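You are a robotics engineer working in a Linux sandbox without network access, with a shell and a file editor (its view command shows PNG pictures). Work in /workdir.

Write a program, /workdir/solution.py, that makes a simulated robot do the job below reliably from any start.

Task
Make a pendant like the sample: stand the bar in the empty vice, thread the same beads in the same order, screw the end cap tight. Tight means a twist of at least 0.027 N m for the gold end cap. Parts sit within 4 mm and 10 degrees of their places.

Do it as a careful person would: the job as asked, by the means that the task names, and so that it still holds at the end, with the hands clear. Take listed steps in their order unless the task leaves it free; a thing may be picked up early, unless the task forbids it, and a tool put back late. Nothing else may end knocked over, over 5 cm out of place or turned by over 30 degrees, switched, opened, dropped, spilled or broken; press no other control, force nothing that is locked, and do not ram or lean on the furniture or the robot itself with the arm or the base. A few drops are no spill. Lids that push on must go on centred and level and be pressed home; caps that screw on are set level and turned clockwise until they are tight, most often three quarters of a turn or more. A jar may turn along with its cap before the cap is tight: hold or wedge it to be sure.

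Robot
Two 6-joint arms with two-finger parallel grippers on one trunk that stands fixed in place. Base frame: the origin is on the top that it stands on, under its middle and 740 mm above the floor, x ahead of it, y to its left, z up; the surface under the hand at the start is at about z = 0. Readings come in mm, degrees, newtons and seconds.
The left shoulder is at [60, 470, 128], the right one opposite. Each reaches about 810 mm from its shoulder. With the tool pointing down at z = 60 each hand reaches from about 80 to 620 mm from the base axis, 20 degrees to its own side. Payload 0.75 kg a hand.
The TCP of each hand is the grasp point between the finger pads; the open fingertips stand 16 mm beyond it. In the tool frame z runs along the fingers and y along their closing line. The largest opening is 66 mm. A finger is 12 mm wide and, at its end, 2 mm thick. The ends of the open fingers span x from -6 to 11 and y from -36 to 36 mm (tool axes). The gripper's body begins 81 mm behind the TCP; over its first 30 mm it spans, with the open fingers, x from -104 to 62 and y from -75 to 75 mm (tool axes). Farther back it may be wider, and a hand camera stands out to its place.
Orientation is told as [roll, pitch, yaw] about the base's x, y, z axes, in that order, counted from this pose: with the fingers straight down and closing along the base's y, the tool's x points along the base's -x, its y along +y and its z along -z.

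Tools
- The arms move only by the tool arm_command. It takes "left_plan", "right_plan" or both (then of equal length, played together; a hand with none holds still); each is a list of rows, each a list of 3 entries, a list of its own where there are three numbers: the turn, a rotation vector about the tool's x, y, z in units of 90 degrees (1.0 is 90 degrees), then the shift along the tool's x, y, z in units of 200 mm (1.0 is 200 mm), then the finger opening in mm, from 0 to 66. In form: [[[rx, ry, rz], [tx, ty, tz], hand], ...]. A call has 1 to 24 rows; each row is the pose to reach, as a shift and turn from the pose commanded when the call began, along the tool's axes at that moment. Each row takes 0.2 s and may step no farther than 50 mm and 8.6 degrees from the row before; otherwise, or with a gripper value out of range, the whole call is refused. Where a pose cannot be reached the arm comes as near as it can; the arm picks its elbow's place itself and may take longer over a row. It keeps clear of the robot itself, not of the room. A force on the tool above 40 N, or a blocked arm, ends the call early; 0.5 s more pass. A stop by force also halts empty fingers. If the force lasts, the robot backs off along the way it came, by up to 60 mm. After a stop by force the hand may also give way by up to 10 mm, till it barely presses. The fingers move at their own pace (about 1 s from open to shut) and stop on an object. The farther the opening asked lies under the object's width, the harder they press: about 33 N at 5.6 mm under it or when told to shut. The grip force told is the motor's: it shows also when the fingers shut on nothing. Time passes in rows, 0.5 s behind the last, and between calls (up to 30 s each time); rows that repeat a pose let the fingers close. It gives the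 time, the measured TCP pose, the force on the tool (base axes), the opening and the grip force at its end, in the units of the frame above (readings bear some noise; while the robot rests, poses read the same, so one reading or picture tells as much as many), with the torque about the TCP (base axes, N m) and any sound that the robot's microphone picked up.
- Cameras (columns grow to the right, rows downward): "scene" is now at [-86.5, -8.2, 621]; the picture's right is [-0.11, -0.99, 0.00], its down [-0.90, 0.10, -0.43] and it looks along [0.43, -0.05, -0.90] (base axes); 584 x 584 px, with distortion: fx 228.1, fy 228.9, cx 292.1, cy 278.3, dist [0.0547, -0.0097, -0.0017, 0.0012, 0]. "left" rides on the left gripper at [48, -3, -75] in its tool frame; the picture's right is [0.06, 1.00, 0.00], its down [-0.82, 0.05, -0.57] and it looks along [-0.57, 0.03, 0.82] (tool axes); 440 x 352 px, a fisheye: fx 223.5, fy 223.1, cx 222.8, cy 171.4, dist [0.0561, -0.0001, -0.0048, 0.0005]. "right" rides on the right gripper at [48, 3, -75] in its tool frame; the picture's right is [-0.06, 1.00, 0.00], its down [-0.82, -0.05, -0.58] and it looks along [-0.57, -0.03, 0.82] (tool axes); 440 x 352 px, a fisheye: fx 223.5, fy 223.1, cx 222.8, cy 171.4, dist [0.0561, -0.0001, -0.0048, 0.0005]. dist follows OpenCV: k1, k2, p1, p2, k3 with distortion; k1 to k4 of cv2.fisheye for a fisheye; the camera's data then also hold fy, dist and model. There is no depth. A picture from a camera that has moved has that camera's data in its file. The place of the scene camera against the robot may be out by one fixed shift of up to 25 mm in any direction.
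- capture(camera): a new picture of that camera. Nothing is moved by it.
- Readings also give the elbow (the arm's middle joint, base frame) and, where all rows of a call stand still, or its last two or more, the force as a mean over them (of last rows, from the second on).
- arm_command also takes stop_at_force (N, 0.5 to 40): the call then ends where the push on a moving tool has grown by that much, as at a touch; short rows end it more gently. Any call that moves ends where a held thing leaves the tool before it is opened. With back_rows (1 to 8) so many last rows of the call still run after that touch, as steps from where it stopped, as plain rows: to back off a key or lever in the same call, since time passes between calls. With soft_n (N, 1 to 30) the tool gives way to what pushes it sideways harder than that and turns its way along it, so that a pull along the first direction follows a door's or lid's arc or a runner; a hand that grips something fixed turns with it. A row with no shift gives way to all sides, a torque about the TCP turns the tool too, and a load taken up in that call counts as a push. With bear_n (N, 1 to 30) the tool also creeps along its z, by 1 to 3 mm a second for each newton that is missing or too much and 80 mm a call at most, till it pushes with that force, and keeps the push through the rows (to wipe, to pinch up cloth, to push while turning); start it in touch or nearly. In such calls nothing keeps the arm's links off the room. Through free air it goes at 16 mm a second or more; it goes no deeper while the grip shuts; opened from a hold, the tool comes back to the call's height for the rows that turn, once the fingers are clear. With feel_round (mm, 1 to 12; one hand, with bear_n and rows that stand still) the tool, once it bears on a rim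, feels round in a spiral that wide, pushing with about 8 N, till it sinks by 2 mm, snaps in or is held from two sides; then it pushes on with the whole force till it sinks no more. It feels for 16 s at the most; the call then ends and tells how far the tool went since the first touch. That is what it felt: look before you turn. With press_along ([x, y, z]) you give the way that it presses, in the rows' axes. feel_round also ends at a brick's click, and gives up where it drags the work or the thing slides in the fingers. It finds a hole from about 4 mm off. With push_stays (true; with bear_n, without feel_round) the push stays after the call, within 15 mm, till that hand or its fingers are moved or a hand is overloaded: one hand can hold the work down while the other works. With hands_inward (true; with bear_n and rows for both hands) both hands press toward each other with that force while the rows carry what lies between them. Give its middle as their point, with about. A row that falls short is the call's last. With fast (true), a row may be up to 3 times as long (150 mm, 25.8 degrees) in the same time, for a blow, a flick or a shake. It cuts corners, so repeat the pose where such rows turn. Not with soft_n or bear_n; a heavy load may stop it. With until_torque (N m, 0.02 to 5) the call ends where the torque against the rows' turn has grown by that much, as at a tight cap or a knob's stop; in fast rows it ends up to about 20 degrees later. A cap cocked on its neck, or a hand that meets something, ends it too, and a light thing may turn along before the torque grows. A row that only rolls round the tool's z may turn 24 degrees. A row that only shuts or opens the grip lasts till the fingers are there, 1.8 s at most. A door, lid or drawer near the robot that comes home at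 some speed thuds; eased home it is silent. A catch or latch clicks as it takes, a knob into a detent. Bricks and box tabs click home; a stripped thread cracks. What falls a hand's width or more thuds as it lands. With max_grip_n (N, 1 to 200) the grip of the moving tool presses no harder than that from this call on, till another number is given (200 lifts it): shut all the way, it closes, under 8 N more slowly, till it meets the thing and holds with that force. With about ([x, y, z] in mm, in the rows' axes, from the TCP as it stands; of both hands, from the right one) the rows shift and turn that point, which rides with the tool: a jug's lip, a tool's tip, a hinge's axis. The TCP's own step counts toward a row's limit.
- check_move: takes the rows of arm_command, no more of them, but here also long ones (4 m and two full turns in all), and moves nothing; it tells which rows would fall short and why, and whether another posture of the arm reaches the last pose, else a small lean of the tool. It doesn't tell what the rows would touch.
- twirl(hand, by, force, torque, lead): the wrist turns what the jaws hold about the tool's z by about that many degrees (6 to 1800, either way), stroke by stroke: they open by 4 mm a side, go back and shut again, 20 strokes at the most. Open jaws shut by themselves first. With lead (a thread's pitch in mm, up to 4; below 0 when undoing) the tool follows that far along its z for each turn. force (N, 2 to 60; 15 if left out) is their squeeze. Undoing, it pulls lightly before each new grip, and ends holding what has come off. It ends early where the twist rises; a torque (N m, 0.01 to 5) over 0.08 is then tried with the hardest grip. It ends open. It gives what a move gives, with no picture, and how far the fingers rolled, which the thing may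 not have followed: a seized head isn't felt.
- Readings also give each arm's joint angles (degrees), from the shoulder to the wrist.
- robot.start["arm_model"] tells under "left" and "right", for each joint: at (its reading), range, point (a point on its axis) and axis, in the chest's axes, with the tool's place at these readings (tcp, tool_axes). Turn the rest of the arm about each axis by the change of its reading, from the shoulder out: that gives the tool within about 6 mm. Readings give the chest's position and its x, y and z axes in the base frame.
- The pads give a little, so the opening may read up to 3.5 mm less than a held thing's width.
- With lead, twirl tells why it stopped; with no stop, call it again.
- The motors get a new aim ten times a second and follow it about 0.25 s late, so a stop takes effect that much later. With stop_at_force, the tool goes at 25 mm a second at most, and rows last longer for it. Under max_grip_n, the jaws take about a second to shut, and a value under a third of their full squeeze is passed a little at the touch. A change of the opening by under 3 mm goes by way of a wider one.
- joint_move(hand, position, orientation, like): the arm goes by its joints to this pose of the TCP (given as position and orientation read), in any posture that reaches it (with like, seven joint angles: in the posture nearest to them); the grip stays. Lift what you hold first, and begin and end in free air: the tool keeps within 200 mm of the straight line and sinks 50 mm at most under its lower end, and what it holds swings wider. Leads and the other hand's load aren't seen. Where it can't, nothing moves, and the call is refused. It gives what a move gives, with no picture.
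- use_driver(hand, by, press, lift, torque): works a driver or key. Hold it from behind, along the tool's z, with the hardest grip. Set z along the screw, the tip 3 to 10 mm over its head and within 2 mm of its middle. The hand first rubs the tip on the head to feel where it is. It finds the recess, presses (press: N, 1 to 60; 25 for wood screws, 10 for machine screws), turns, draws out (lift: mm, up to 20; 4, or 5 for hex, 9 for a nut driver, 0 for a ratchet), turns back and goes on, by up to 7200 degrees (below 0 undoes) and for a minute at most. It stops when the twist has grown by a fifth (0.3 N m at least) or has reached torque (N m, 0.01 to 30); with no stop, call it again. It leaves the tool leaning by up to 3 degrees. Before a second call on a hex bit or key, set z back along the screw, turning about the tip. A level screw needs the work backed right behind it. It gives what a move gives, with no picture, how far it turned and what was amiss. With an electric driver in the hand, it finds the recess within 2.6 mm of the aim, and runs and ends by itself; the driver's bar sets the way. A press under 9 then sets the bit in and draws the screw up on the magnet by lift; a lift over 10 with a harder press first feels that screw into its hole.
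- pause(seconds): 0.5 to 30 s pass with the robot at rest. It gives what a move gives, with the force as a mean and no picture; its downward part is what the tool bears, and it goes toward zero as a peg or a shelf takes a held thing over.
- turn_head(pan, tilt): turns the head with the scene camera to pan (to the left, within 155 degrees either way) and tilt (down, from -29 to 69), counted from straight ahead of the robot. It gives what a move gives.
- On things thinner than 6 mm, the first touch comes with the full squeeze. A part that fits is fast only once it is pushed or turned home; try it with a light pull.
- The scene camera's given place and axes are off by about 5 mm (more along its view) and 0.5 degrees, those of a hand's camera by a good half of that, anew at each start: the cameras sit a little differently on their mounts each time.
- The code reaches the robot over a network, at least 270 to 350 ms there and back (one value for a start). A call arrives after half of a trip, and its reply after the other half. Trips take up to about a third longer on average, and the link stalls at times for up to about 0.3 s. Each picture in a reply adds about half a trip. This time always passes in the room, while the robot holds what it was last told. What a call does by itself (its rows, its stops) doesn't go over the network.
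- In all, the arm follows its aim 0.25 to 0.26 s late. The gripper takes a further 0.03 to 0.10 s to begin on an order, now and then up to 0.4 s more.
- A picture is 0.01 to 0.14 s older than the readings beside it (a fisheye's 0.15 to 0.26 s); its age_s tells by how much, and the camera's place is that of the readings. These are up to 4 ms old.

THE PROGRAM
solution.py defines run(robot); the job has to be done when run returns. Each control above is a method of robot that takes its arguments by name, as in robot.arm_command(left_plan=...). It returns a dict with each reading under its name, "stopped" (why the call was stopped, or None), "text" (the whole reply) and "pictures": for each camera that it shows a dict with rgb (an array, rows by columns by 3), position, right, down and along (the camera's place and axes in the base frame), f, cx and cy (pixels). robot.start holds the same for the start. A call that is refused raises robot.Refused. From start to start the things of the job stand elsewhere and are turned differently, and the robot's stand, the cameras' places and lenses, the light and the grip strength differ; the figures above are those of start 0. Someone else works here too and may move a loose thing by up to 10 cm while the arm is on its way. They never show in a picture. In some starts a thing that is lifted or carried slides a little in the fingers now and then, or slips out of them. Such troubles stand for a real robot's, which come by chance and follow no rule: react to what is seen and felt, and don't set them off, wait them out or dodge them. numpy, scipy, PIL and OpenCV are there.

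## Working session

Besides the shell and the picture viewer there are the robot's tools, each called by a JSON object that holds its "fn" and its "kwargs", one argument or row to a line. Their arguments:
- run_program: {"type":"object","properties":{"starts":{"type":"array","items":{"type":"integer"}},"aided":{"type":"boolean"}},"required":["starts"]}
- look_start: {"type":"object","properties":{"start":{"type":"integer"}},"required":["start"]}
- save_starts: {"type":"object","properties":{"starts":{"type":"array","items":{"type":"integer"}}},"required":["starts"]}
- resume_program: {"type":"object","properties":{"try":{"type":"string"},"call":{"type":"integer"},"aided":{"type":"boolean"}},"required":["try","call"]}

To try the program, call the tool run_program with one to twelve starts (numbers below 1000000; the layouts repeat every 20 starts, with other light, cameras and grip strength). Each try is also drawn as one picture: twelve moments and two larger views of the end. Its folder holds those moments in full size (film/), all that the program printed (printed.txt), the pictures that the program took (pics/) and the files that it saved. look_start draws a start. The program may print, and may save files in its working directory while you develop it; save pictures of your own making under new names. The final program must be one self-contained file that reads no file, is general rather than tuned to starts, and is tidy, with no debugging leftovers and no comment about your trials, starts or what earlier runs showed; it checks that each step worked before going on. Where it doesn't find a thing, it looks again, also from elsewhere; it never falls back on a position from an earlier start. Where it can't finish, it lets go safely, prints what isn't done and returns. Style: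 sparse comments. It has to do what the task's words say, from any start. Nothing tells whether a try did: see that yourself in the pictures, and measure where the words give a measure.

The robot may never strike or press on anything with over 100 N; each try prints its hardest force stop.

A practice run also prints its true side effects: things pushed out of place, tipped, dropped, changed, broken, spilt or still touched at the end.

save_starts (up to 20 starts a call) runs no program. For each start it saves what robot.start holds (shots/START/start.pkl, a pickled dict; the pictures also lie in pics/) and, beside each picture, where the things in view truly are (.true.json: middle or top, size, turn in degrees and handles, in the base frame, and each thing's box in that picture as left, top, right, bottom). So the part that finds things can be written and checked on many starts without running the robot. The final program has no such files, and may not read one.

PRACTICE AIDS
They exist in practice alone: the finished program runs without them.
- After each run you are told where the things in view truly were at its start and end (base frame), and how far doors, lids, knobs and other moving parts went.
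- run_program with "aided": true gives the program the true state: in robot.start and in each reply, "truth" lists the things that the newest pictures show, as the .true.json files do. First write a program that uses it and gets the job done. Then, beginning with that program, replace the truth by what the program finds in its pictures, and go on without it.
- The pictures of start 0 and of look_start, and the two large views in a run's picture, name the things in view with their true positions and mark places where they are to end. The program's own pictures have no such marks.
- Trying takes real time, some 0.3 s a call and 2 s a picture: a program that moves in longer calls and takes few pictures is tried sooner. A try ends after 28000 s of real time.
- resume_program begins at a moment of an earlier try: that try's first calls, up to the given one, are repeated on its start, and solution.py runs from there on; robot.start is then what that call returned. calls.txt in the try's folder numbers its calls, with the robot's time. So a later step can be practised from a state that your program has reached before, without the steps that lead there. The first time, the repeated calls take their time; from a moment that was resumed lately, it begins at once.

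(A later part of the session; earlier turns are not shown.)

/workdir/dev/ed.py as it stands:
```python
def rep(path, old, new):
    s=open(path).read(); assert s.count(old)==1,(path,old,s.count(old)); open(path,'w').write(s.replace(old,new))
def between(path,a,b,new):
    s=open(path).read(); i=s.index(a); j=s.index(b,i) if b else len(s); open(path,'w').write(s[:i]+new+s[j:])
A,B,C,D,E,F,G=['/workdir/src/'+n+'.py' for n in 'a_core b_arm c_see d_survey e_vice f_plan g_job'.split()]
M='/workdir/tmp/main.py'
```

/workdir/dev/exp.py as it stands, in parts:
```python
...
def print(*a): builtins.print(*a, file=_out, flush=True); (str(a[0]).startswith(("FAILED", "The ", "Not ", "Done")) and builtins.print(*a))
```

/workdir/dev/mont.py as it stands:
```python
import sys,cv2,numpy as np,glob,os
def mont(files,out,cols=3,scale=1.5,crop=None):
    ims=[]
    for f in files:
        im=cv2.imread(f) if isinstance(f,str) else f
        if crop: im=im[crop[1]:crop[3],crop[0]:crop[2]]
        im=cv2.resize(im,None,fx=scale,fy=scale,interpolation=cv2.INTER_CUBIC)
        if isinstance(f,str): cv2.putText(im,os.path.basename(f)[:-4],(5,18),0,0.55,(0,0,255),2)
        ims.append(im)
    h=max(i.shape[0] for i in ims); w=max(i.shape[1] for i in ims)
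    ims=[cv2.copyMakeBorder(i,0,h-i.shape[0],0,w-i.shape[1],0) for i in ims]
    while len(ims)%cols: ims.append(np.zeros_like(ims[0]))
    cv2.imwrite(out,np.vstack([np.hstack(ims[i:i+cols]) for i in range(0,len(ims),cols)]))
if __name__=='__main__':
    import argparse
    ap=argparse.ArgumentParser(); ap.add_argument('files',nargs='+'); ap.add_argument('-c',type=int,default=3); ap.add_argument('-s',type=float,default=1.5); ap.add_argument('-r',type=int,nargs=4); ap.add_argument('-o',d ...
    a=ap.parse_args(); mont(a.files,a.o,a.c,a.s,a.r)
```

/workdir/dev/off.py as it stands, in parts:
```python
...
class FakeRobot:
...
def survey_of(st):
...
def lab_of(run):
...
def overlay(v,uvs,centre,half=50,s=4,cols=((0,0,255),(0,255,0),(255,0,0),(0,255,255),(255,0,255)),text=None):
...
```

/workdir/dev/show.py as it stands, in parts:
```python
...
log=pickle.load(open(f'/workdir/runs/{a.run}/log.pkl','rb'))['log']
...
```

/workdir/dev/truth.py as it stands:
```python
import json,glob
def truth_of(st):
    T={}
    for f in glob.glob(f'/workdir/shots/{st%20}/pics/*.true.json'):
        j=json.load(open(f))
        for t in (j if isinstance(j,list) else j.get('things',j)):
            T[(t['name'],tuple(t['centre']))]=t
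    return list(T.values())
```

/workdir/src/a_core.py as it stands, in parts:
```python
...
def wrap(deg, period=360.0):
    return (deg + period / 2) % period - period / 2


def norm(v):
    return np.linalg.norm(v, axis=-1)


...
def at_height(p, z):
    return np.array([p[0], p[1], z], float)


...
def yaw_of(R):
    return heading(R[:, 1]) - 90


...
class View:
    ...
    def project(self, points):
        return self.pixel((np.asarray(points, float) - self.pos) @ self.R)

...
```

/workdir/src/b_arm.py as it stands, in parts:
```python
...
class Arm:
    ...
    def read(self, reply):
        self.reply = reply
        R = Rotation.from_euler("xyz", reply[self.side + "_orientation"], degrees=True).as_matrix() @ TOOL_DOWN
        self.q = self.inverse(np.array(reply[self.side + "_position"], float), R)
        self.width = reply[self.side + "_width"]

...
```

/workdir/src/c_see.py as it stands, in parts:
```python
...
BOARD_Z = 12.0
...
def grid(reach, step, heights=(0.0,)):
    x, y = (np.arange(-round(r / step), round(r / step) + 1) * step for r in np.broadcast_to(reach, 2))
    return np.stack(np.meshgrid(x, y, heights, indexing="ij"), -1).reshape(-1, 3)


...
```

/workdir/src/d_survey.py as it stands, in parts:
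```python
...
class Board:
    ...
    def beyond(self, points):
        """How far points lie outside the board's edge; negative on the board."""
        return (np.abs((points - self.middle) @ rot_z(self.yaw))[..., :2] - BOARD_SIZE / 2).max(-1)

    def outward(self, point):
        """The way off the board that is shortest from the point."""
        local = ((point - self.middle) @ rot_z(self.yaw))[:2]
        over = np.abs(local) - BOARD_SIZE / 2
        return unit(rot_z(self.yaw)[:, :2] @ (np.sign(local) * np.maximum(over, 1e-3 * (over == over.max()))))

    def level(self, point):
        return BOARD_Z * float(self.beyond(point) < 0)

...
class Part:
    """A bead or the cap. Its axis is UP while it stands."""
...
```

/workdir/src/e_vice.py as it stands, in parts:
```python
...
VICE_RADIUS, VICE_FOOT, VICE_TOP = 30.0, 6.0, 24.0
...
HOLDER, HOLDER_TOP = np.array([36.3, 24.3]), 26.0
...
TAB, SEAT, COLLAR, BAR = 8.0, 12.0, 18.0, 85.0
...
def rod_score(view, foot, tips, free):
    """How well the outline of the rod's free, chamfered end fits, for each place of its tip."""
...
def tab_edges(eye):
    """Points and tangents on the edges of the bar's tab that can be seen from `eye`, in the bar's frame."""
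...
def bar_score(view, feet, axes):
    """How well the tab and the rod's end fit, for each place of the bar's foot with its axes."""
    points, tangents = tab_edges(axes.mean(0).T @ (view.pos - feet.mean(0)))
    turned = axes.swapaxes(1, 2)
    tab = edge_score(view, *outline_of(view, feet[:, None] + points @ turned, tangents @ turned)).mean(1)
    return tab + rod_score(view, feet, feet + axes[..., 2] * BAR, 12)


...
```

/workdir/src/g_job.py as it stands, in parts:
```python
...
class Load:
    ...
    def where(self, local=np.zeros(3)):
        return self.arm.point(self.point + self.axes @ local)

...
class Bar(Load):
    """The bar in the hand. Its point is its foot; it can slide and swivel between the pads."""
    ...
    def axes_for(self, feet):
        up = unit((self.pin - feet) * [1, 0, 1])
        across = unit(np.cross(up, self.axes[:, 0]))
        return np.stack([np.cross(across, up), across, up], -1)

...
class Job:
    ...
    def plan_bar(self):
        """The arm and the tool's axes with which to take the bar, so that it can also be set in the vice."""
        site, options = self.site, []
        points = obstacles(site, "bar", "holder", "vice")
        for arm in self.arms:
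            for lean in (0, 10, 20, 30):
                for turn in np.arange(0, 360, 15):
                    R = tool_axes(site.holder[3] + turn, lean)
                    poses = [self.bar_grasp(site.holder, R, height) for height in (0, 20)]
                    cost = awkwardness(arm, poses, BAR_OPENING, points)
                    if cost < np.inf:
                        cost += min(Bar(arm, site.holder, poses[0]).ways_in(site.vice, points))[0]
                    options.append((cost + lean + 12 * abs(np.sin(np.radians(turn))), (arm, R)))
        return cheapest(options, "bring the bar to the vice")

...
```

```bash
cd /workdir; for s in 8 12 1 9; do echo == $s; grep -v "^  rod\|^  load\|^MAP" runs/026_start$s/out.txt | cut -c1-170 | head -30; done; grep -h MAP runs/026_start8/out.txt | cut -c13-200
```

```text
== 8
parts [('silver', 210), ('purple', 174), ('pink', 171), ('gold', 166), ('teal', 149), ('green', 149), ('orange', 148), ('blue', 124), ('silver', 124)] vice [222.22 -39.28
The sample, from the vice up: purple
bar plan left 0 lean 0
  grip take_bar 1.6 32.5
  bar seen 18 [ 1.71  0.4  36.8 ] -3.0 ['pendant bar [227  36  78] y179 t0']
  bar seen 19 [ 1.71  0.4  36.8 ] -3.0 ['pendant bar [199 -51 127] y30 t1']
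  bar seen 20 [ 1.41  0.3  36.3 ] -3.7 ['pendant bar [219 -34  87] y124 t9']
  bar [ 5.78  0.31 -3.23]
  bar [ 6.31 -0.16 -3.87]
  bar [-7.36 -0.16 -7.99]
  bar seen 21 [ 0.91  0.4  35.8 ] -4.8 ['pendant bar [221 -34  83] y123 t8']
  bar [ 5.49  0.22 -3.26]
  bar [ 6.86 -0.25 -3.67]
  bar [-7.08  0.45 -5.93]
  bar seen 22 [ 0.91  0.4  36.3 ] -4.7 ['pendant bar [220 -32  83] y123 t8']
  bar seen 23 [ 6.21  0.5  42.3 ] 5.1 ['pendant bar [216 -30  85] y122 t8']
  bar [ 6.15 -1.53 -0.39]
  bar [ 5.37 -1.83 -1.78]
  bar [ 6.83 -0.48 -3.55]
  bar [ 9.26 -0.7  -6.89]
  bar [ -5.12  -0.02 -12.78]
stations {'left': (4, -75), 'right': (0, 75)}
examine 25 r purple [ 308.47 -137.75    5.5 ] [3.17 2.91] ['purple drum be [ 308 -138    6] y25 t0']
  grip fetch/pick 12.9 33.1
FAILED ['run', 'run', 'peckmap'] Trouble('map done')
== 12
parts [('purple', 224), ('blue', 199), ('pink', 192), ('green', 174), ('orange', 169), ('teal', 124), ('gold', 103), ('silver', 99), ('silver', 99)] vice [187.62 -16.09  
The sample, from the vice up: purple
bar plan left 0 lean 0
  grip take_bar 1.7 32.4
  bar seen 18 [ 2.09  0.   37.67] -3.2 ['pendant bar [269  36  78] y180 t0']
  bar seen 19 [ 3.59  0.1  39.67] -0.1 ['pendant bar [193 -39 130] y106 t0']
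  bar seen 20 [ 3.59  0.1  39.67] -0.1 ['pendant bar [193 -20  90] y136 t12']
  bar [-5.79 -0.06 -2.19]
  bar [-7.53  0.15 -3.67]
  bar [  6.52  -0.29 -12.61]
stations {'left': (0, -75), 'right': (0, 75)}
examine 22 r purple [ 247.19 -103.24   17.5 ] [2.76 2.68] ['purple drum be [ 247 -104   18] y10 t0']
  grip fetch/pick 12.6 32.9
FAILED ['run', 'run', 'peckmap'] Trouble('map done')
== 1
parts [('silver', 221), ('teal', 199), ('green', 199), ('pink', 197), ('orange', 182), ('purple', 174), ('silver', 169), ('gold', 129), ('blue', 124)] vice [ 178.16 -182.
The sample, from the vice up: purple
bar plan right 75 lean 20
  grip take_bar 1.6 32.7
  bar seen 18 [10.34  0.4  42.95] 8.8 ['pendant bar [264 130  76] y180 t4']
  bar seen 19 [11.14  0.4  43.45] 10.1 ['pendant bar [ 184 -157  117] y-180 t16']
  bar seen 20 [10.44  0.4  42.95] 8.9 ['pendant bar [ 175 -175   76] y93 t12']
  bar [ 6.12 -5.59  0.08]
  bar seen 21 [10.64  0.4  41.95] 9.6 ['pendant bar [ 177 -176   78] y123 t14']
  bar [ 5.36 -1.31  0.58]
  bar [ 6.36 -3.13 -0.04]
  bar seen 22 [14.54  0.4  51.45] 12.9 ['pendant bar [ 178 -176   77] y123 t17']
  bar [ 3.14  1.52 -4.76]
  bar [ 9.28  1.27 -4.56]
  bar [-2.67 -2.95 -9.27]
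stations {'right': (0, 75)}
examine 24 r purple [151.09   1.63  17.5 ] [2.56 2.34] ['purple drum be [150   1  18] y143 t0']
  grip fetch/pick 12.5 32.4
FAILED ['run', 'run', 'peckmap'] Trouble('map done')
== 9
parts [('silver', 192), ('gold', 174), ('green', 173), ('pink', 166), ('purple', 149), ('blue', 149), ('silver', 123), ('teal', 99), ('orange', 92)] vice [ 141.6  -135.74
The sample, from the vice up: purple
bar plan left 180 lean 20
  grip take_bar 1.9 24.3
  bar seen 18 [10.07  0.3  46.43] 11.8 ['pendant bar [212 187  81] y180 t0']
  bar seen 19 [12.17  0.3  49.43] 13.7 ['pendant bar [ 139 -161  126] y90 t3']
FAILED ['run', 'run', 'set_bar', 'cheapest'] Trouble('there is no way to set the bar in the vice')
 [1.03 0.85 7.87] [1.07 0.69 4.86] [-0.21  0.65  0.01] [ 0.23  0.65 -0.38] [ 0.27  0.77 -0.59]
 [0.17 0.75 8.21] [0.92 0.67 4.19] [-0.22  1.1  -1.56] [-0.22  1.   -2.56] [-0.62  0.84 -5.68]
 [-0.17  0.19  7.4 ] [-1.    0.38  2.36] [-0.68  0.41 -0.15] [-2.52  0.53 -4.09] [-1.07  0.37 -4.78]
 [ 1.83 -0.14  8.28] [ 1.43 -0.27  3.73] [ 1.19 -0.04 -0.59] [ 1.19 -0.04 -0.69] [ 1.54 -0.07 -0.78]
 [-1.37  0.23  7.29] [-0.4   0.11  2.18] [-0.02  0.24 -0.84] [-2.07  0.55 -4.7 ] [-1.38  0.53 -6.81]
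 [0.45 0.15 7.32] [1.14 0.07 2.89] [ 1.87 -0.24 -0.82] [ 2.18  0.06 -1.43] [ 2.34  0.02 -1.55]
 [-0.59  1.07  7.83] [-1.64  0.37 -0.26] [-0.84  0.34 -0.25] [-0.61  0.09 -1.07] [ 0.13 -0.16 -1.35]
 [0.79 0.41 8.27] [ 0.76 -0.87  3.62] [-0.23 -0.83 -0.64] [ 1.14 -0.6  -0.92] [ 1.37 -0.53 -1.03]
 [-0.97 -0.29  7.14] [ 0.57 -0.5   4.65] [ 0.09 -0.34  0.4 ] [-0.13 -0.16 -1.31] [ 0.42 -0.14 -1.4 ]
 [-0.73 -0.35  6.18] [-0.43 -0.51  2.05] [ 1.26 -0.32  1.77] [ 0.43 -0.47 -1.16] [ 0.99 -0.55 -1.15]
 [ 0.67 -0.74  8.29] [ 0.76 -0.65  2.35] [ 0.84 -0.72  1.34] [ 1.12 -0.74 -0.36] [ 1.22 -0.71 -0.46]
 [-0.29  0.96  6.88] [-1.04  1.23  4.14] [-1.08  1.14  2.93] [-1.12  1.17 -1.09] [-1.7   1.18 -4.22]
 [0.38 0.38 6.73] [0.39 0.61 5.83] [-0.4   0.79  1.18] [ 0.82  0.58 -0.51] [-0.55  0.61 -4.45]
 [ 0.95 -0.66  8.04] [ 1.07 -0.65  3.21] [ 1.7  -0.69  1.41] [ 2.1  -0.78 -0.3 ] [ 1.85 -0.83 -0.71]
 [-1.19  1.65  6.7 ] [-1.23  1.67  4.27] [-1.03  1.43  1.46] [-0.62  1.35 -0.54] [-1.63  1.59 -3.98]
 [ 0.47 -1.18  5.36] [ 0.44 -1.07  5.36] [-0.01 -1.17  4.45] [ 0.44 -1.    0.73] [ 0.06 -0.98  0.52]
 [2.15 0.49 7.38] [1.47 0.37 3.55] [1.74 0.68 1.74] [0.86 0.38 0.42] [1.76 0.61 0.22]
 [-0.74  1.01  7.73] [-0.54  0.89  2.61] [-1.25  1.38  0.29] [-0.67  1.44 -1.01] [-1.36  1.33 -5.63]
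 [-0.87 -0.1   8.65] [-1.21 -0.2   4.03] [-0.16 -0.15  2.93] [-1.37 -0.06 -1.7 ] [-0.4  -0.23 -3.9 ]
 [ 0.89 -1.23  7.33] [-1.11 -1.58  3.47] [ 0.27 -1.87  2.78] [ 0.11 -1.76  0.46] [ 0.87 -1.97  0.35]
 [1.32 1.24 7.43] [1.07 1.23 5.01] [0.82 1.44 0.48] [ 0.81  1.34 -0.23] [ 1.47  1.3  -0.22]
 [ 0.43 -0.93  8.82] [ 1.73 -1.19  3.41] [ 0.82 -0.84  0.18] [ 0.92 -0.81 -0.32] [ 0.94 -1.   -0.43]
 [ 0.93 -0.16  7.92] [0.69 0.39 3.29] [1.27 0.03 1.19] [ 1.76  0.29 -0.72] [ 0.94  0.41 -1.13]
 [0.47 0.4  6.53] [0.23 0.67 5.81] [-0.26  0.51  1.47] [ 0.73  0.82 -1.83] [ 0.19  0.92 -4.25]
 [-0.72  0.62  9.49] [1.08 0.71 4.68] [-0.9   0.72 -0.77] [ 0.34  0.7  -0.96] [-0.99  0.86 -4.7 ]
 [0.94 0.56 7.47] [0.39 0.52 2.32] [0.7  0.48 1.23] [0.64 0.49 1.11] [2.64 0.45 1.13]
```

```bash
cd /workdir && python - <<'EOF'
import pickle,numpy as np
np.set_printoptions(precision=1,suppress=True,linewidth=200)
D=pickle.load(open('runs/026_start12/log.pkl','rb'))
M=[n for n in D['notes'] if n['what']=='map']
for n in sorted(M,key=lambda n:n['trace'][-1][2]):
    t=np.array(n['trace']); print(t[2,:2],t[3,:2],t[2:,2],n['point'])
EOF
python dev/show.py 026_start9 -t take_bar set_bar -c 2 -s 1.4 2>&1 | tail -2; cat dev/show.py dev/off.py
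```

```text
[ 1.  -1.2] [ 0.7 -0.9] [ 1.2 -0.6 -6.3] [ 2.1  0.2 12. ]
[-0.1  0.3] [-0.6  0.2] [ 1.  -2.4 -5.3] [ 2.1  0.3 12. ]
[0.2 0.1] [ 0.2 -0.2] [-0.5 -3.4 -5.1] [ 2.1  0.3 12. ]
[-0.3 -0.4] [-0.1 -0.5] [-0.5 -1.6 -4.5] [ 2.1  0.1 12. ]
[ 2.1 -0.5] [ 1.6 -0.5] [ 1.3 -1.6 -4.5] [ 2.1  0.3 12. ]
[ 0.3 -0.8] [ 1.5 -0.6] [-1.1 -1.5 -4.3] [ 2.2  0.1 12. ]
[-0.3  0. ] [-1.1  0. ] [ 0.5 -2.5 -4.2] [ 2.1  0.2 12. ]
[-0.2 -0.2] [-0.3 -0.1] [ 1.3 -2.4 -4.1] [ 2.1  0.2 12. ]
[-1.9 -0.7] [-1.  -0.9] [ 1.5 -0.3 -3.4] [ 2.1  0.2 12. ]
[-0.   0.3] [0.1 0.6] [ 1.5 -1.9 -2.1] [ 2.4  0.1 12. ]
[ 2.5 -0.4] [ 1.8 -0.2] [ 0.6 -1.9 -2. ] [ 2.2  0.1 12. ]
[1.4 1.7] [1.5 1.6] [ 0.9 -1.8 -2. ] [ 2.1  0.2 12. ]
[1.8 0.7] [1.1 0.7] [ 1.5 -0.6 -2. ] [ 2.1  0.3 12. ]
[1.7 0.3] [0.2 0.5] [-0.3 -1.5 -1.8] [ 2.2  0.1 12. ]
[0.9 1.8] [0.5 1.6] [ 1.4 -1.6 -1.7] [ 2.1  0.2 12. ]
[0.4 1.9] [0.1 1.9] [ 1.8 -1.6 -1.6] [ 2.1  0.3 12. ]
[1.7 1.1] [1.4 1.2] [ 0.9 -1.5 -1.6] [ 2.1  0.3 12. ]
[-2.   0.9] [-0.8  0.9] [-1.5 -1.4 -1.5] [ 2.1  0.1 12. ]
[ 2.  -0.1] [ 1.8 -0. ] [ 0.5 -1.1 -1.5] [ 2.1  0.1 12. ]
[0.9 1.6] [1.1 1.4] [ 1.  -1.2 -1.4] [ 2.2  0.1 12. ]
[ 0.9 -1.1] [ 1.2 -1.1] [ 0.6 -1.2 -1.3] [ 2.1  0.3 12. ]
[-0.8  0.8] [0.3 0.8] [ 0.1 -1.1 -1.2] [ 2.1  0.2 12. ]
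[2.1 0.3] [2.  0.1] [ 3.1 -0.2 -1.1] [ 2.1  0.3 12. ]
[-0.2  2.3] [0.6 2.3] [-0.8 -0.8 -1. ] [ 2.1  0.2 12. ]
[3.  0.1] [3.2 0. ] [ 0.7 -0.8 -0.9] [ 2.1  0.2 12. ]
[-2.3 -0.5] [-0.8 -0.6] [-0.4 -0.7 -0.8] [ 2.   0.3 12. ]
import sys,pickle,cv2,numpy as np,argparse
sys.path.insert(0,'/workdir/dev')
from mont import mont
ap=argparse.ArgumentParser(); ap.add_argument('run'); ap.add_argument('-t',nargs='*'); ap.add_argument('-a'); ap.add_argument('-c',type=int,default=4); ap.add_argument('-s',type=float,default=1); ap.add_argument('-r',type=int,nargs=4); ap.add_argument('-i',type=int,nargs=2)
a=ap.parse_args()
log=pickle.load(open(f'/workdir/runs/{a.run}/log.pkl','rb'))['log']
ims=[]
for k,e in enumerate(log):
    if a.t and not any(t in e[0] for t in a.t): continue
    if a.a and e[1]!=a.a: continue
    if a.i and not a.i[0]<=k<a.i[1]: continue
    im=np.ascontiguousarray(e[2][...,::-1])
    if a.r: im=im[a.r[1]:a.r[3],a.r[0]:a.r[2]]
    im=cv2.resize(im,None,fx=a.s,fy=a.s,interpolation=cv2.INTER_CUBIC)
    cv2.putText(im,f'{k} {e[0]} {e[1][0]}',(4,16),0,.55,(0,0,255),2); ims.append(im)
mont(ims,'/workdir/tmp/m.png',a.c,1)
import sys,pickle,glob,numpy as np,cv2
sys.path.insert(0,'/workdir/dev')
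np.set_printoptions(precision=2,suppress=True,linewidth=200)
for f in sorted(glob.glob('/workdir/src/*.py')): exec(compile(open(f).read(),f,'exec'))
from mont import mont
class FakeRobot:
    def __init__(s,start): s.start=start
def arms_of(st):
    r=FakeRobot(pickle.load(open(f'/workdir/shots/{st}/start.pkl','rb'))); return {s:Arm(r,s) for s in ('left','right')},r
from truth import truth_of
def survey_of(st):
    d=glob.glob(f'/workdir/runs/0[01][90]_start{st}')[0]
    start,log,last=pickle.load(open(d+'/log.pkl','rb'))
    r=FakeRobot(start); arms={s:Arm(r,s) for s in ('left','right')}
    views=[]; T={}
    for side,reply,pic,truth in log:
        arms[side].read(reply); views.append(arms[side].view_of(pic))
        for t in truth: T[(t['name'],tuple(t['centre']))]=t
    return arms,views,list(T.values())
def lab_of(run):
    D=pickle.load(open(f'/workdir/runs/{run}/log.pkl','rb'))
    r=FakeRobot(D['start']); arms={s:Arm(r,s) for s in ('left','right')}
    for a,c in zip(arms.values(),D['cal']): a.offsets,a.flex,a.cam_pos,a.cam_R,a.white=c
    views=[]
    for tag,side,rgb,q,w,truth,qs in D['log']:
        v=View(D['start']['pictures'][side]); v.rgb=rgb; v.arm,v.q,v.width,v.tag,v.truth=arms[side],q,w,tag,truth
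        views.append(arms[side].place_view(v))
    def conv(c):
        z=(c[0]+1j*c[1])*D['m'][0]+D['m'][1]; return np.array([z.real,z.imag,c[2]])
    return arms,views,conv
def overlay(v,uvs,centre,half=50,s=4,cols=((0,0,255),(0,255,0),(255,0,0),(0,255,255),(255,0,255)),text=None):
    c=np.round(centre).astype(int); pad=cv2.copyMakeBorder(np.ascontiguousarray(v.rgb[...,::-1]),300,300,300,300,0)
    c=np.clip(c,-200,600)
    im=cv2.resize(pad[c[1]+300-half:c[1]+300+half,c[0]+300-half:c[0]+300+half],None,fx=s,fy=s,interpolation=cv2.INTER_CUBIC)
    for uv,col in zip(uvs,cols*5):
        for p in np.reshape(uv,(-1,2)):
            if np.isfinite(p).all(): cv2.circle(im,tuple(np.round((p-c+half+.5)*s-.5).astype(int).tolist()),1,col,-1)
    if text: cv2.putText(im,text,(3,14),0,.45,(0,0,255),1,cv2.LINE_AA)
    return im
```

```bash
cd /workdir && cat > tmp/t1.py <<'EOF'
exec(open('dev/off.py').read())
ims=[]
for run,idx in (('026_start9',(17,18)),('026_start1',(17,18,19,20))):
    arms,views,conv=lab_of(run)
    for i in idx:
        v=views[i]; im=cv2.resize(np.ascontiguousarray(v.rgb[40:340,70:370,::-1]),None,fx=1.4,fy=1.4,interpolation=cv2.INTER_CUBIC); cv2.putText(im,f'{run} {i}',(4,16),0,.55,(0,0,255),2); ims.append(im)
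mont(ims,'tmp/m.png',3,1)
EOF
python tmp/t1.py
```

```text
(no output)
```

View /workdir/tmp/m.png

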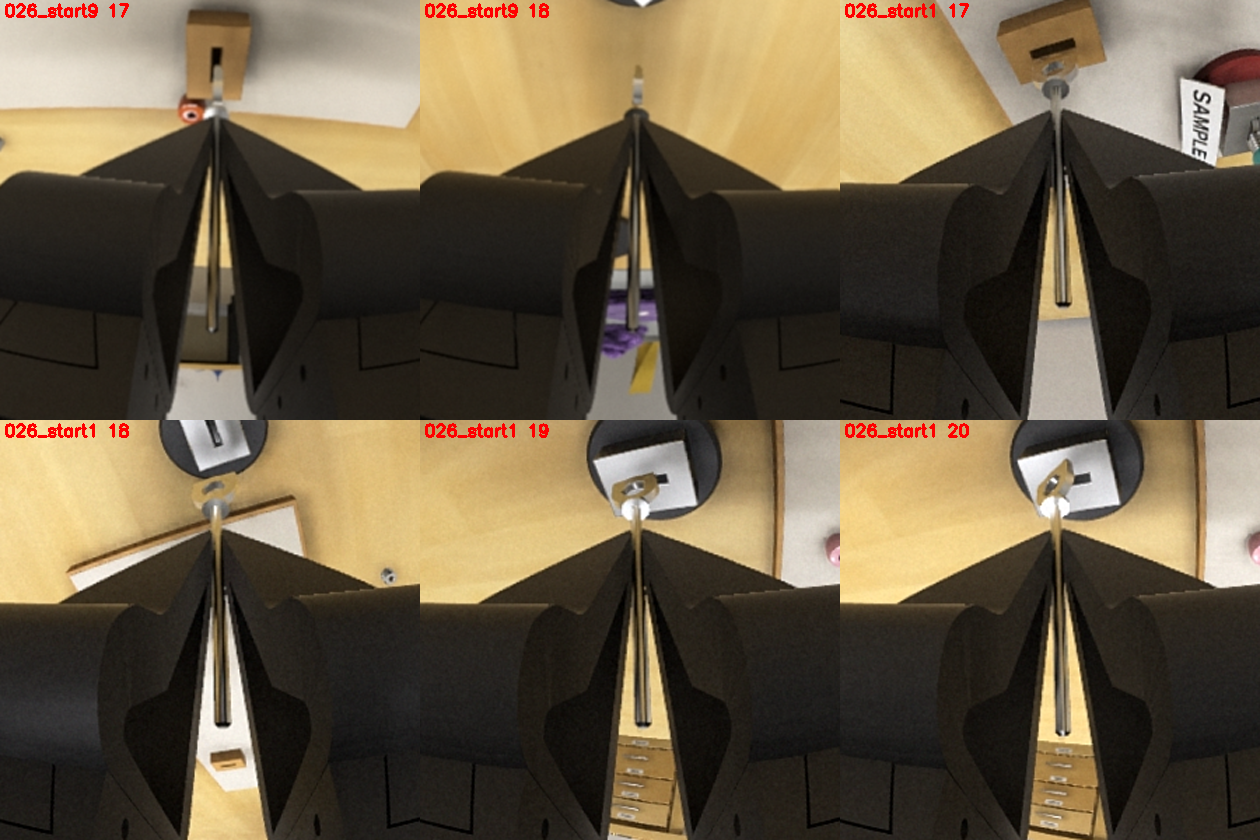

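```bash
cd /workdir && cat > tmp/t1.py <<'EOF'
exec(open('dev/off.py').read())
ims=[]
for run,idx,lean in (('026_start9',(17,18),20),('026_start8',(17,18),0),('026_start12',(17,19),0)):
    arms,views,conv=lab_of(run)
    for i in idx:
        v=views[i]; p,R=v.tool
        up=-np.array([np.sin(np.radians(lean)),0,np.cos(np.radians(lean))]); ac=np.array([-up[2],0,up[0]])
        b=Bar.__new__(Bar); b.axes=np.stack([ac,np.cross(up,ac),up],-1); b.point=np.array([3.5,0,13])-up*28; b.pin=b.point+up*32
        P=b.point+grid((12,0.8),0.4,np.arange(-6,12.1,0.5)); A=R@b.axes_for(P); F=p+P@R.T
        tot=bar_score(v,F,A); rod=rod_score(v,F,F+A[...,2]*BAR,12); tab=tot-rod
        print(run,i,'nominal',b.point)
        for z in np.unique(P[:,2])[::2]:
            m=P[:,2]==z; k=np.argmax(np.where(m,tot,-9)); print(f'{z:.0f}:{P[k,0]:.1f} t{tab[k]:.2f} r{rod[k]:.2f}',end=' | ')
        print()
        k=tot.argmax(); pts,_=tab_edges(A[k].T@(v.pos-F[k]))
        ims.append(overlay(v,[v.project(F[k]+pts@A[k].T)],v.project(F[k]+A[k][:,2]*10),25,8))
        ims.append(overlay(v,[v.project(F[k]+A[k][:,2]*BAR)],v.project(F[k]+A[k][:,2]*BAR),25,8))
mont(ims[:6]+ims[8:10],'tmp/m.png',4,0.8)
EOF
python tmp/t1.py
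```

```text
026_start9 17 nominal [13.08  0.   39.31]
33:13.9 t0.59 r0.25 | 34:13.1 t0.32 r0.48 | 35:10.3 t0.35 r0.55 | 36:9.9 t0.33 r0.67 | 37:6.3 t0.21 r1.08 | 38:11.9 t0.29 r1.06 | 39:12.3 t0.31 r0.99 | 40:11.9 t0.38 r1.02 | 41:11.5 t0.45 r0.95 | 42:11.1 t0.44 r1.17 | 43:10.7 t0.41 r1.16 | 44:10.3 t0.40 r1.22 | 45:10.7 t0.37 r1.30 | 46:9.9 t0.39 r1.37 | 47:9.9 t0.39 r1.43 | 48:9.1 t0.36 r1.49 | 49:18.3 t0.56 r1.32 | 50:17.9 t0.66 r1.34 | 51:17.5 t0.92 r1.17 | 
026_start9 18 nominal [13.08  0.   39.31]
33:9.1 t0.40 r0.26 | 34:8.7 t0.48 r0.30 | 35:8.3 t0.52 r0.27 | 36:23.5 t0.55 r0.21 | 37:5.9 t0.20 r0.71 | 38:7.5 t0.49 r0.52 | 39:20.3 t0.66 r0.49 | 40:19.9 t0.78 r0.50 | 41:19.5 t0.82 r0.57 | 42:18.7 t0.73 r0.67 | 43:18.3 t0.66 r0.71 | 44:17.5 t0.61 r0.78 | 45:16.7 t0.61 r0.80 | 46:4.3 t0.18 r1.28 | 47:4.3 t0.18 r1.24 | 48:13.1 t0.58 r1.07 | 49:12.3 t0.60 r1.25 | 50:11.9 t0.65 r1.26 | 51:11.5 t0.66 r1.14 | 
026_start8 17 nominal [ 3.5  0.  41. ]
35:1.1 t0.35 r2.06 | 36:1.5 t0.86 r2.02 | 37:2.3 t0.53 r2.26 | 38:3.1 t0.28 r2.01 | 39:3.9 t0.41 r1.95 | 40:4.7 t0.05 r1.94 | 41:2.3 t0.41 r1.59 | 42:7.5 t0.99 r1.50 | 43:7.1 t1.04 r1.08 | 44:6.7 t1.01 r1.19 | 45:5.9 t0.96 r1.26 | 46:5.5 t0.84 r1.45 | 47:5.1 t0.71 r1.65 | 48:4.7 t0.56 r1.64 | 49:5.9 t0.72 r1.67 | 50:5.9 t0.91 r1.66 | 51:5.5 t1.04 r1.47 | 52:5.1 t1.18 r1.37 | 53:5.1 t1.20 r1.23 | 
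026_start8 18 nominal [ 3.5  0.  41. ]
35:1.5 t0.11 r1.70 | 36:1.9 t0.25 r2.05 | 37:2.3 t-0.02 r2.20 | 38:3.1 t-0.04 r2.04 | 39:3.9 t0.38 r1.99 | 40:4.7 t0.09 r1.94 | 41:3.1 t0.42 r1.53 | 42:2.3 t0.37 r1.55 | 43:2.3 t0.38 r1.51 | 44:2.3 t0.38 r1.62 | 45:1.9 t0.35 r1.51 | 46:4.7 t0.17 r1.53 | 47:4.7 t0.10 r1.63 | 48:7.5 t0.41 r1.28 | 49:7.1 t0.44 r1.41 | 50:6.7 t0.48 r1.44 | 51:6.3 t0.46 r1.44 | 52:6.3 t0.43 r1.33 | 53:15.5 t0.40 r1.27 | 
026_start12 17 nominal [ 3.5  0.  41. ]
35:2.3 t0.49 r1.17 | 36:2.3 t0.59 r1.28 | 37:1.5 t0.53 r1.77 | 38:1.9 t0.71 r1.99 | 39:2.7 t0.37 r2.09 | 40:3.5 t0.59 r1.82 | 41:2.7 t0.41 r1.60 | 42:6.3 t0.10 r1.86 | 43:7.5 t0.40 r1.48 | 44:6.3 t0.52 r1.36 | 45:15.5 t0.74 r1.23 | 46:15.5 t0.85 r1.00 | 47:14.7 t0.87 r0.99 | 48:4.3 t0.66 r1.20 | 49:4.3 t0.62 r1.21 | 50:12.7 t0.87 r0.97 | 51:11.9 t0.89 r0.92 | 52:11.5 t0.91 r1.06 | 53:11.1 t0.90 r1.17 | 
026_start12 19 nominal [ 3.5  0.  41. ]
35:2.7 t0.50 r1.11 | 36:2.3 t0.51 r1.34 | 37:2.7 t0.50 r1.50 | 38:1.9 t0.54 r1.99 | 39:2.7 t0.33 r2.22 | 40:3.5 t0.39 r2.08 | 41:4.7 t0.53 r1.86 | 42:3.9 t0.50 r1.70 | 43:4.3 t0.63 r1.65 | 44:3.5 t0.65 r1.58 | 45:3.5 t0.57 r1.57 | 46:11.1 t0.85 r1.09 | 47:11.1 t0.91 r1.06 | 48:10.7 t0.91 r1.11 | 49:10.3 t0.82 r1.19 | 50:9.5 t0.65 r1.32 | 51:8.7 t0.64 r1.24 | 52:7.9 t0.50 r1.45 | 53:7.5 t0.51 r1.51 | 
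```

View /workdir/tmp/m.png

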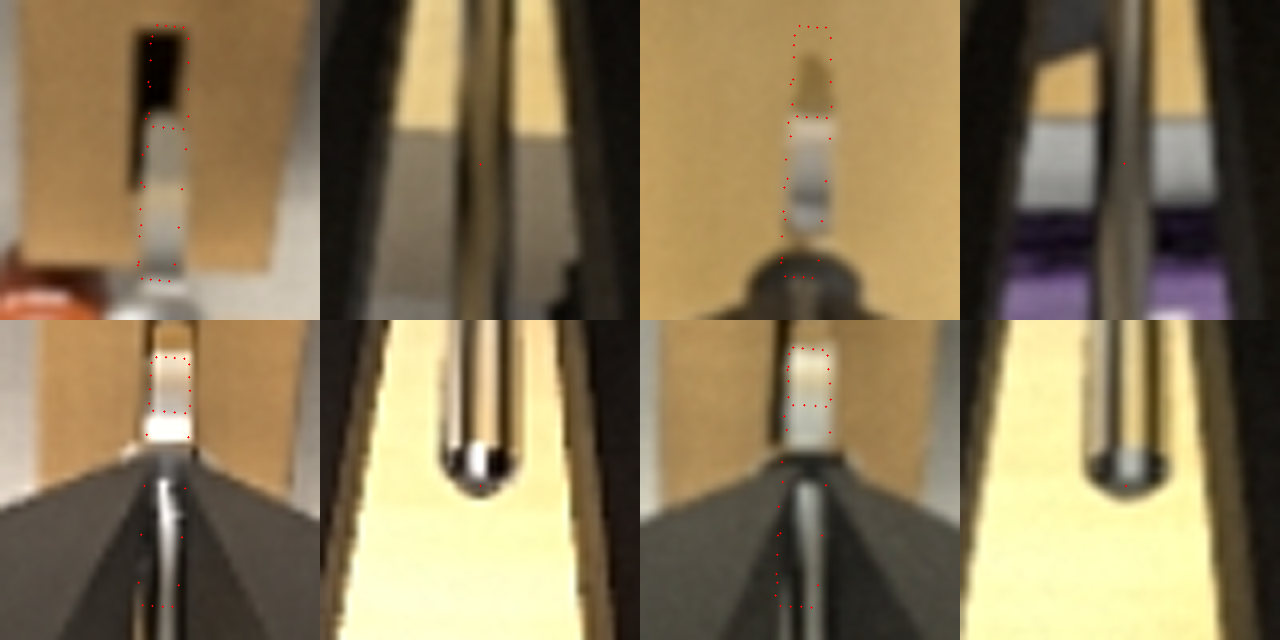

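```bash
cd /workdir && cat > tmp/t1.py <<'EOF'
exec(open('dev/off.py').read())
import re
for run in ['021_start12','021_start5','021_start8','022_start12','022_start3','022_start5','022_start8','026_start8','026_start12','026_start9','026_start1']:
    arms,views,conv=lab_of(run); txt=open(f'runs/{run}/out.txt').read()
    print(run, re.findall(r'bar init (.*)',txt), re.findall(r'bar plan (.*)',txt))
    seen={int(a)-1:b for a,b in re.findall(r'bar seen (\d+) (\[.*?\] \S+)',txt)}
    for i in seen:
        v=views[i]; p,R=v.tool; T=[t for t in v.truth if t['name'].startswith('pendant')]
        if T: print('   ',i,seen[i],'true mid in tool',R.T@(conv(T[0]['centre'])-p)+[0,0,0],'tilt',T[0]['tilt'], 'foot z', (R.T@(conv(T[0]['centre'])-p))[2].round(1)+43)
EOF
python tmp/t1.py
```

```text
021_start12 ['[ 4.07  0.   40.19]'] ['left 0 lean 0']
    19 [ 6.97  0.3  41.69] 4.9 true mid in tool [ 4.42 -0.53 -2.47] tilt 0 foot z 40.5
    20 [ 6.67  0.3  41.69] 4.4 true mid in tool [ 5.68 -0.88 -4.  ] tilt 0 foot z 39.0
    21 [ 3.87  0.1  39.19] -0.4 true mid in tool [ 4.94 -0.4  -3.22] tilt 7 foot z 39.8
021_start5 ['[ 3.53  0.   39.73]'] ['left 0 lean 0']
    19 [ 7.63  0.7  43.23] 6.7 true mid in tool [ 3.61  0.57 -2.69] tilt 0 foot z 40.3
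    20 [ 3.83  0.5  40.23] 0.7 true mid in tool [ 2.64  1.4  -2.56] tilt 1 foot z 40.4
    21 [ 3.83  0.4  40.23] 0.7 true mid in tool [ 2.92 -0.27 -2.59] tilt 12 foot z 40.4
021_start8 ['[ 2.51  0.   37.23]'] ['left 0 lean 0']
    19 [ 0.91  0.4  34.23] -3.2 true mid in tool [ 2.98  0.75 -5.91] tilt 0 foot z 37.1
    20 [ 3.01  0.4  36.73] 0.9 true mid in tool [ 3.87 -0.65 -5.11] tilt 1 foot z 37.9
    21 [ 3.21  0.4  36.73] 1.2 true mid in tool [ 2.93  0.55 -4.83] tilt 11 foot z 38.2
022_start12 ['[ 2.75  0.   42.03]'] ['left 0 lean 0']
    17 [ 1.45  0.1  38.03] -2.9 true mid in tool [ 3.2  -0.68 -2.26] tilt 0 foot z 40.7
    18 [ 3.45  0.2  40.53] 1.1 true mid in tool [ 4.58 -0.83 -3.78] tilt 0 foot z 39.2
    19 [ 3.45  0.2  40.53] 1.1 true mid in tool [ 4.84 -0.45 -2.5 ] tilt 10 foot z 40.5
022_start3 ['[ 3.27  0.   39.56]'] ['left 0 lean 0']
    17 [ 3.67 -0.1  39.56] 0.6 true mid in tool [ 2.4   0.35 -2.42] tilt 0 foot z 40.6
    18 [ 0.37 -0.4  49.06] -4.1 true mid in tool [ 3.93 -0.86 -2.28] tilt 1 foot z 40.7
    19 [ 0.37 -0.4  49.06] -4.1 true mid in tool [ 3.05 -0.59 -1.65] tilt 16 foot z 41.4
022_start5 ['[ 3.65  0.   40.47]'] ['left 0 lean 0']
    17 [ 3.45  0.3  39.97] -0.3 true mid in tool [ 3.82  0.84 -2.02] tilt 0 foot z 41.0
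    18 [ 4.35  0.4  40.97] 1.3 true mid in tool [ 2.83  1.1  -2.38] tilt 1 foot z 40.6
    19 [ 4.35  0.4  40.97] 1.3 true mid in tool [ 2.73 -0.36 -1.69] tilt 11 foot z 41.3
022_start8 ['[ 4.02  0.   40.57]'] ['left 0 lean 0']
    17 [ 2.52  0.4  37.07] -2.8 true mid in tool [ 4.12  0.34 -1.72] tilt 0 foot z 41.3
    18 [ 4.12  0.4  39.07] 0.4 true mid in tool [ 3.67 -1.61 -2.17] tilt 1 foot z 40.8
026_start8 [] ['left 0 lean 0']
    17 [ 1.71  0.4  36.8 ] -3.0 true mid in tool [ 3.47  1.13 -2.14] tilt 0 foot z 40.9
    18 [ 1.71  0.4  36.8 ] -3.0 true mid in tool [ 4.22 -0.28 -2.49] tilt 1 foot z 40.5
    19 [ 1.41  0.3  36.3 ] -3.7 true mid in tool [ 5.39  0.63 -3.17] tilt 9 foot z 39.8
    20 [ 0.91  0.4  35.8 ] -4.8 true mid in tool [ 5.1   0.63 -2.81] tilt 8 foot z 40.2
    21 [ 0.91  0.4  36.3 ] -4.7 true mid in tool [ 5.35  1.21 -2.32] tilt 8 foot z 40.7
    22 [ 6.21  0.5  42.3 ] 5.1 true mid in tool [ 6.01  0.51 -2.26] tilt 8 foot z 40.7
026_start12 [] ['left 0 lean 0']
    17 [ 2.09  0.   37.67] -3.2 true mid in tool [ 4.17 -0.2  -2.1 ] tilt 0 foot z 40.9
    18 [ 3.59  0.1  39.67] -0.1 true mid in tool [ 6.19 -0.71 -3.56] tilt 0 foot z 39.4
    19 [ 3.59  0.1  39.67] -0.1 true mid in tool [ 5.61 -0.1  -2.49] tilt 12 foot z 40.5
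026_start9 [] ['left 180 lean 20']
    17 [10.07  0.3  46.43] 11.8 true mid in tool [-0.92  0.78 -1.95] tilt 0 foot z 41.0
    18 [12.17  0.3  49.43] 13.7 true mid in tool [-1.72 -0.72 -3.29] tilt 3 foot z 39.7
026_start1 [] ['right 75 lean 20']
    17 [10.34  0.4  42.95] 8.8 true mid in tool [7.75 1.26 0.98] tilt 4 foot z 44.0
    18 [11.14  0.4  43.45] 10.1 true mid in tool [6.55 1.87 2.31] tilt 16 foot z 45.3
    19 [10.44  0.4  42.95] 8.9 true mid in tool [7.07 1.34 2.12] tilt 12 foot z 45.1
    20 [10.64  0.4  41.95] 9.6 true mid in tool [5.85 1.58 2.02] tilt 14 foot z 45.0
    21 [14.54  0.4  51.45] 12.9 true mid in tool [5.18 1.6  2.49] tilt 17 foot z 45.5
```

```bash
cd /workdir && cat > tmp/t1.py <<'EOF'
exec(open('dev/off.py').read())
import re
for run in ['021_start12','021_start5','021_start8','022_start12','022_start3','022_start5','022_start8','026_start8','026_start12','026_start9','026_start1']:
    arms,views,conv=lab_of(run); txt=open(f'runs/{run}/out.txt').read()
    lean=int(re.findall(r'bar plan .* lean (.*)',txt)[0]); out=[]
    for i in [int(a)-1 for a in re.findall(r'bar seen (\d+)',txt)]:
        v=views[i]; p,R=v.tool
        up=-np.array([np.sin(np.radians(lean)),0,np.cos(np.radians(lean))])
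        foot=np.array([3.5,0,13])-up*28
        G=grid((0,0.8),0.4,np.arange(-10,16.1,0.5)); P=foot+G*[0,1,0]-up*G[:,2:]; F=p+P@R.T; U=R@up
        a=rod_score(v,F,F+U*BAR,6); b=rod_score(v,F,F+U*(BAR+7),6)
        s=a-b; k=s.argmax(); k0=a.argmax(); far=np.abs(G[:,2]-G[k,2])>2.5
        out.append(f'{41+G[k,2]:.1f}({s[k]:.1f}/{s[far].max():.1f}) a{41+G[k0,2]:.1f}')
    print(run,*out)
EOF
python tmp/t1.py
```

```text
021_start12 39.5(1.7/1.0) a39.5 39.5(1.5/1.3) a49.5 39.5(1.8/1.5) a42.0
021_start5 39.5(2.2/1.4) a39.5 39.5(2.2/1.3) a39.5 39.5(2.2/1.3) a39.5
021_start8 35.5(1.8/1.1) a48.0 35.5(1.9/1.1) a35.5 37.0(1.2/1.0) a57.0
022_start12 39.5(1.8/1.1) a39.5 39.5(1.6/1.1) a39.5 39.5(1.9/1.3) a41.5
022_start3 39.0(1.6/0.6) a39.0 39.0(1.4/0.8) a57.0 39.5(1.4/0.9) a57.0
022_start5 40.0(2.1/1.4) a40.0 40.5(2.0/1.1) a40.0 40.0(2.1/1.1) a40.0
022_start8 39.0(1.8/1.5) a39.0 39.0(1.9/1.4) a39.0
026_start8 38.5(1.9/1.1) a48.0 38.5(1.9/1.0) a38.5 38.5(1.9/1.3) a38.5 39.0(1.8/1.2) a39.0 39.5(2.0/1.1) a39.5 39.5(1.8/1.0) a39.5
026_start12 40.0(1.8/1.0) a40.0 40.0(1.7/1.0) a40.0 40.0(2.1/1.3) a40.0
026_start9 39.5(1.0/0.7) a57.0 51.5(0.8/0.7) a51.5
026_start1 48.0(1.4/0.7) a48.0 48.0(1.8/1.1) a48.0 47.5(1.4/0.8) a48.0 46.0(1.5/0.8) a46.0 45.5(1.9/1.1) a45.5
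```

```bash
cd /workdir && grep -l sites.pkl tmp/*.py; cat $(grep -l sites.pkl tmp/*.py | tail -1) | head -40; cat dev/truth.py
```

```text
tmp/a.py
tmp/b.py
tmp/t7.py
exec(open('dev/off.py').read())
sites=pickle.load(open('tmp/sites.pkl','rb'))
res=[];ims=[]
for st,(site,T,off) in sites.items():
    t=[t for t in T if 'bar' in t['name']][0]; c=site.holder
    vs=sorted([v for v in site.views if v.inside(v.project(c),30) and sample(free_pixels(v),v.project(c)[None])[0]>.5],key=lambda v:norm(v.pos-c))[:7]
    def model(x,view):
        global HOLDER,HOLDER_TOP
        HOLDER=x[4:6];HOLDER_TOP=x[2]-x[6]
        return holder_edges(x,view)
    x0=np.r_[c[:2],26,site.holder_yaw,34,22,0]
    x,sh=fit_edges(vs,model,x0,np.array([5,5,3,15,5,5,2.]),(6,3,1.5,1.5),blueness)
    print(st,len(vs),round(sh,2),(x[:3]-t['centre']-off)[:2],x[2:],wrap(x[3]-site.board.yaw,90).round(1),(x[:3]-site.board.middle)@rot_z(site.board.yaw)); res.append(x[2:])
    for v in vs[:1]: ims.append(overlay(v,[v.project(model(x,v)[0][model(x,v)[3]>0])],v.project(x[:3]),35,3))
print(np.median(res,0)); mont(ims[:16],'tmp/m.png',8,1)
import json,glob
def truth_of(st):
    T={}
    for f in glob.glob(f'/workdir/shots/{st%20}/pics/*.true.json'):
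        j=json.load(open(f))
        for t in (j if isinstance(j,list) else j.get('things',j)):
            T[(t['name'],tuple(t['centre']))]=t
    return list(T.values())
```

```bash
cd /workdir && cat >> dev/off.py <<'EOF'
def true_job(st):
    T=truth_of(st); r=FakeRobot(pickle.load(open(f'/workdir/shots/{st}/start.pkl','rb'))); j=Job(r); s=j.site
    get=lambda n:[t for t in T if t['name'].startswith(n)][0]
    b=get('beading'); s.board=Board(at_height(b['centre'],BOARD_Z),b['yaw'])
    v=get('bead vice'); s.vice=np.r_[v['centre'][:2],s.board.level(np.array(v['centre']))+VICE_TOP,v['yaw'],0,0]
    if v['tilt']>3:
        c=np.array(v['centre'],float); s.vice[:3]=at_height(c+s.board.outward(c)*(VICE_RADIUS+6-s.board.beyond(c)),VICE_TOP)
    h=get('pendant bar'); s.holder=np.r_[h['centre'][:2],HOLDER_TOP,h['yaw']]
    s.sample=at_height(get('sample')['centre'],BOARD_Z+VICE_TOP)
    s.parts=[Part(t['name'].split()[0],np.array(t['centre'],float),100) for t in T if t['name'].endswith(('bead','cap'))]
    return j
EOF
python - <<'EOF'
exec(open('/workdir/dev/ed.py').read())
rep(G,'for lean in (0, 10, 20, 30):\n                for turn in np.arange(0, 360, 15):','for lean in (0, 10, 20, 28, 35):\n                for turn in np.arange(0, 360, 10):')
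rep(G,'12 * abs(np.sin(np.radians(turn)))','80 * abs(np.sin(np.radians(turn)))')
EOF
cat > tmp/t1.py <<'EOF'
exec(open('dev/off.py').read())
_c=cheapest
def cheapest(o,w):
    global last; last=min(x[0] for x in o); return _c(o,w)
for st in range(20):
    try:
        j=true_job(st); a,R=j.plan_bar(); print(st,len(j.site.parts),j.site.vice[:4],j.site.holder[:2],a.side,round(wrap(yaw_of(R)-j.site.holder[3])),'lean',round(np.degrees(np.arccos(-R[2,2]))),'cost',round(last))
    except Exception as e: print(st,repr(e))
EOF
python tmp/t1.py
```

```text
0 9 [ 162. -145.   36. -174.] [181. -83.] right 0 lean 0 cost 5
1 IndexError('list index out of range')
2 9 [293.  11.  36.  74.] [275.  86.] left -180 lean 0 cost 3
3 9 [174. 138.  36. 159.] [269. 183.] left -180 lean 0 cost 3
4 9 [295. 103.  24. -77.] [219. 133.] left -180 lean 0 cost 2
5 9 [170. -50.  36.   1.] [219.  83.] left -180 lean 0 cost 6
6 IndexError('list index out of range')
7 9 [279. 284.  24.  68.] [256. 131.] left -180 lean 0 cost 5
8 9 [215. -40.  36. 124.] [219.  33.] left -180 lean 0 cost 3
9 9 [ 147. -136.   24.  137.] [219. 183.] left -180 lean 20 cost 28
10 9 [376. 142.  24.  43.] [269. 133.] left -180 lean 0 cost 6
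11 9 [297.08 -22.12  24.   -77.  ] [220. -10.] left -180 lean 0 cost 3
12 9 [188. -17.  36. 137.] [269.  33.] left -180 lean 0 cost 3
13 9 [155. -72.  24. -71.] [ 231. -133.] right 0 lean 0 cost 3
14 IndexError('list index out of range')
15 9 [309.  72.  36. 136.] [240. -43.] left 0 lean 0 cost 3
16 IndexError('list index out of range')
17 9 [ 236.  197.   24. -129.] [249.  44.] left -180 lean 0 cost 5
18 IndexError('list index out of range')
19 9 [281.  72.  36.   6.] [269. 133.] left -180 lean 0 cost 4
```

```bash
cd /workdir && cat > tmp/t2.py <<'EOF'
exec(open('dev/off.py').read())
out={}
for st in range(20):
    T=[]
    for t in survey_of(st)[2]+truth_of(st):
        if not any(u['name']==t['name'] and (not t['name'].startswith('silver') or norm(np.subtract(u['centre'],t['centre']))<15) for u in T): T.append(t)
    out[st]=T; print(st,len(T),end='; ')
pickle.dump(out,open('tmp/truths.pkl','wb'))
EOF
python tmp/t2.py; sed -i "s|T=truth_of(st); r=FakeRobot|T=pickle.load(open('/workdir/tmp/truths.pkl','rb'))[st]; r=FakeRobot|" dev/off.py; python tmp/t1.py | awk '$1==1||$1==6||$1==14||$1==16||$1==18||$1==9'
```

```text
0 13; 1 13; 2 13; 3 13; 4 13; 1 FileNotFoundError(2, 'No such file or directory')
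6 FileNotFoundError(2, 'No such file or directory')
9 FileNotFoundError(2, 'No such file or directory')
14 FileNotFoundError(2, 'No such file or directory')
16 FileNotFoundError(2, 'No such file or directory')
18 FileNotFoundError(2, 'No such file or directory')Traceback (most recent call last):
  File "/workdir/tmp/t2.py", line 5, in <module>
    for t in survey_of(st)[2]+truth_of(st):
             ~~~~~~~~~^^^^
  File "<string>", line 13, in survey_of
ValueError: too many values to unpack (expected 3)
```

```bash
cd /workdir && sed -i "s|runs/0\[01\]\[90\]_start{st}')\[0\]|runs/'+('009' if st<10 else '010')+f'_start{st}')[0]|" dev/off.py && python tmp/t2.py;  python tmp/t1.py | awk '$1==1||$1==6||$1==14||$1==16||$1==18||$1==9'
```

```text
0 13; 1 13; 2 13; 3 13; 4 13; 5 13; 6 13; 7 13; 8 13; 9 13; 10 13; 11 13; 12 13; 13 13; 14 13; 15 13; 16 13; 17 13; 18 14; 19 13; 1 9 [ 183. -182.   24.  -89.] [269. 133.] left 0 lean 28 cost 44
6 9 [ 102. -219.   24.  165.] [269.  33.] right -180 lean 0 cost 6
9 9 [ 147. -136.   24.  137.] [219. 183.] left -180 lean 20 cost 28
14 9 [ 303. -177.   24.  -61.] [219. -17.] right -180 lean 0 cost 5
16 9 [  97. -342.   24. -109.] [198. -43.] right -20 lean 10 cost 78
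18 9 [124. 182.  36.  85.] [191. 200.] left -180 lean 0 cost 2
```

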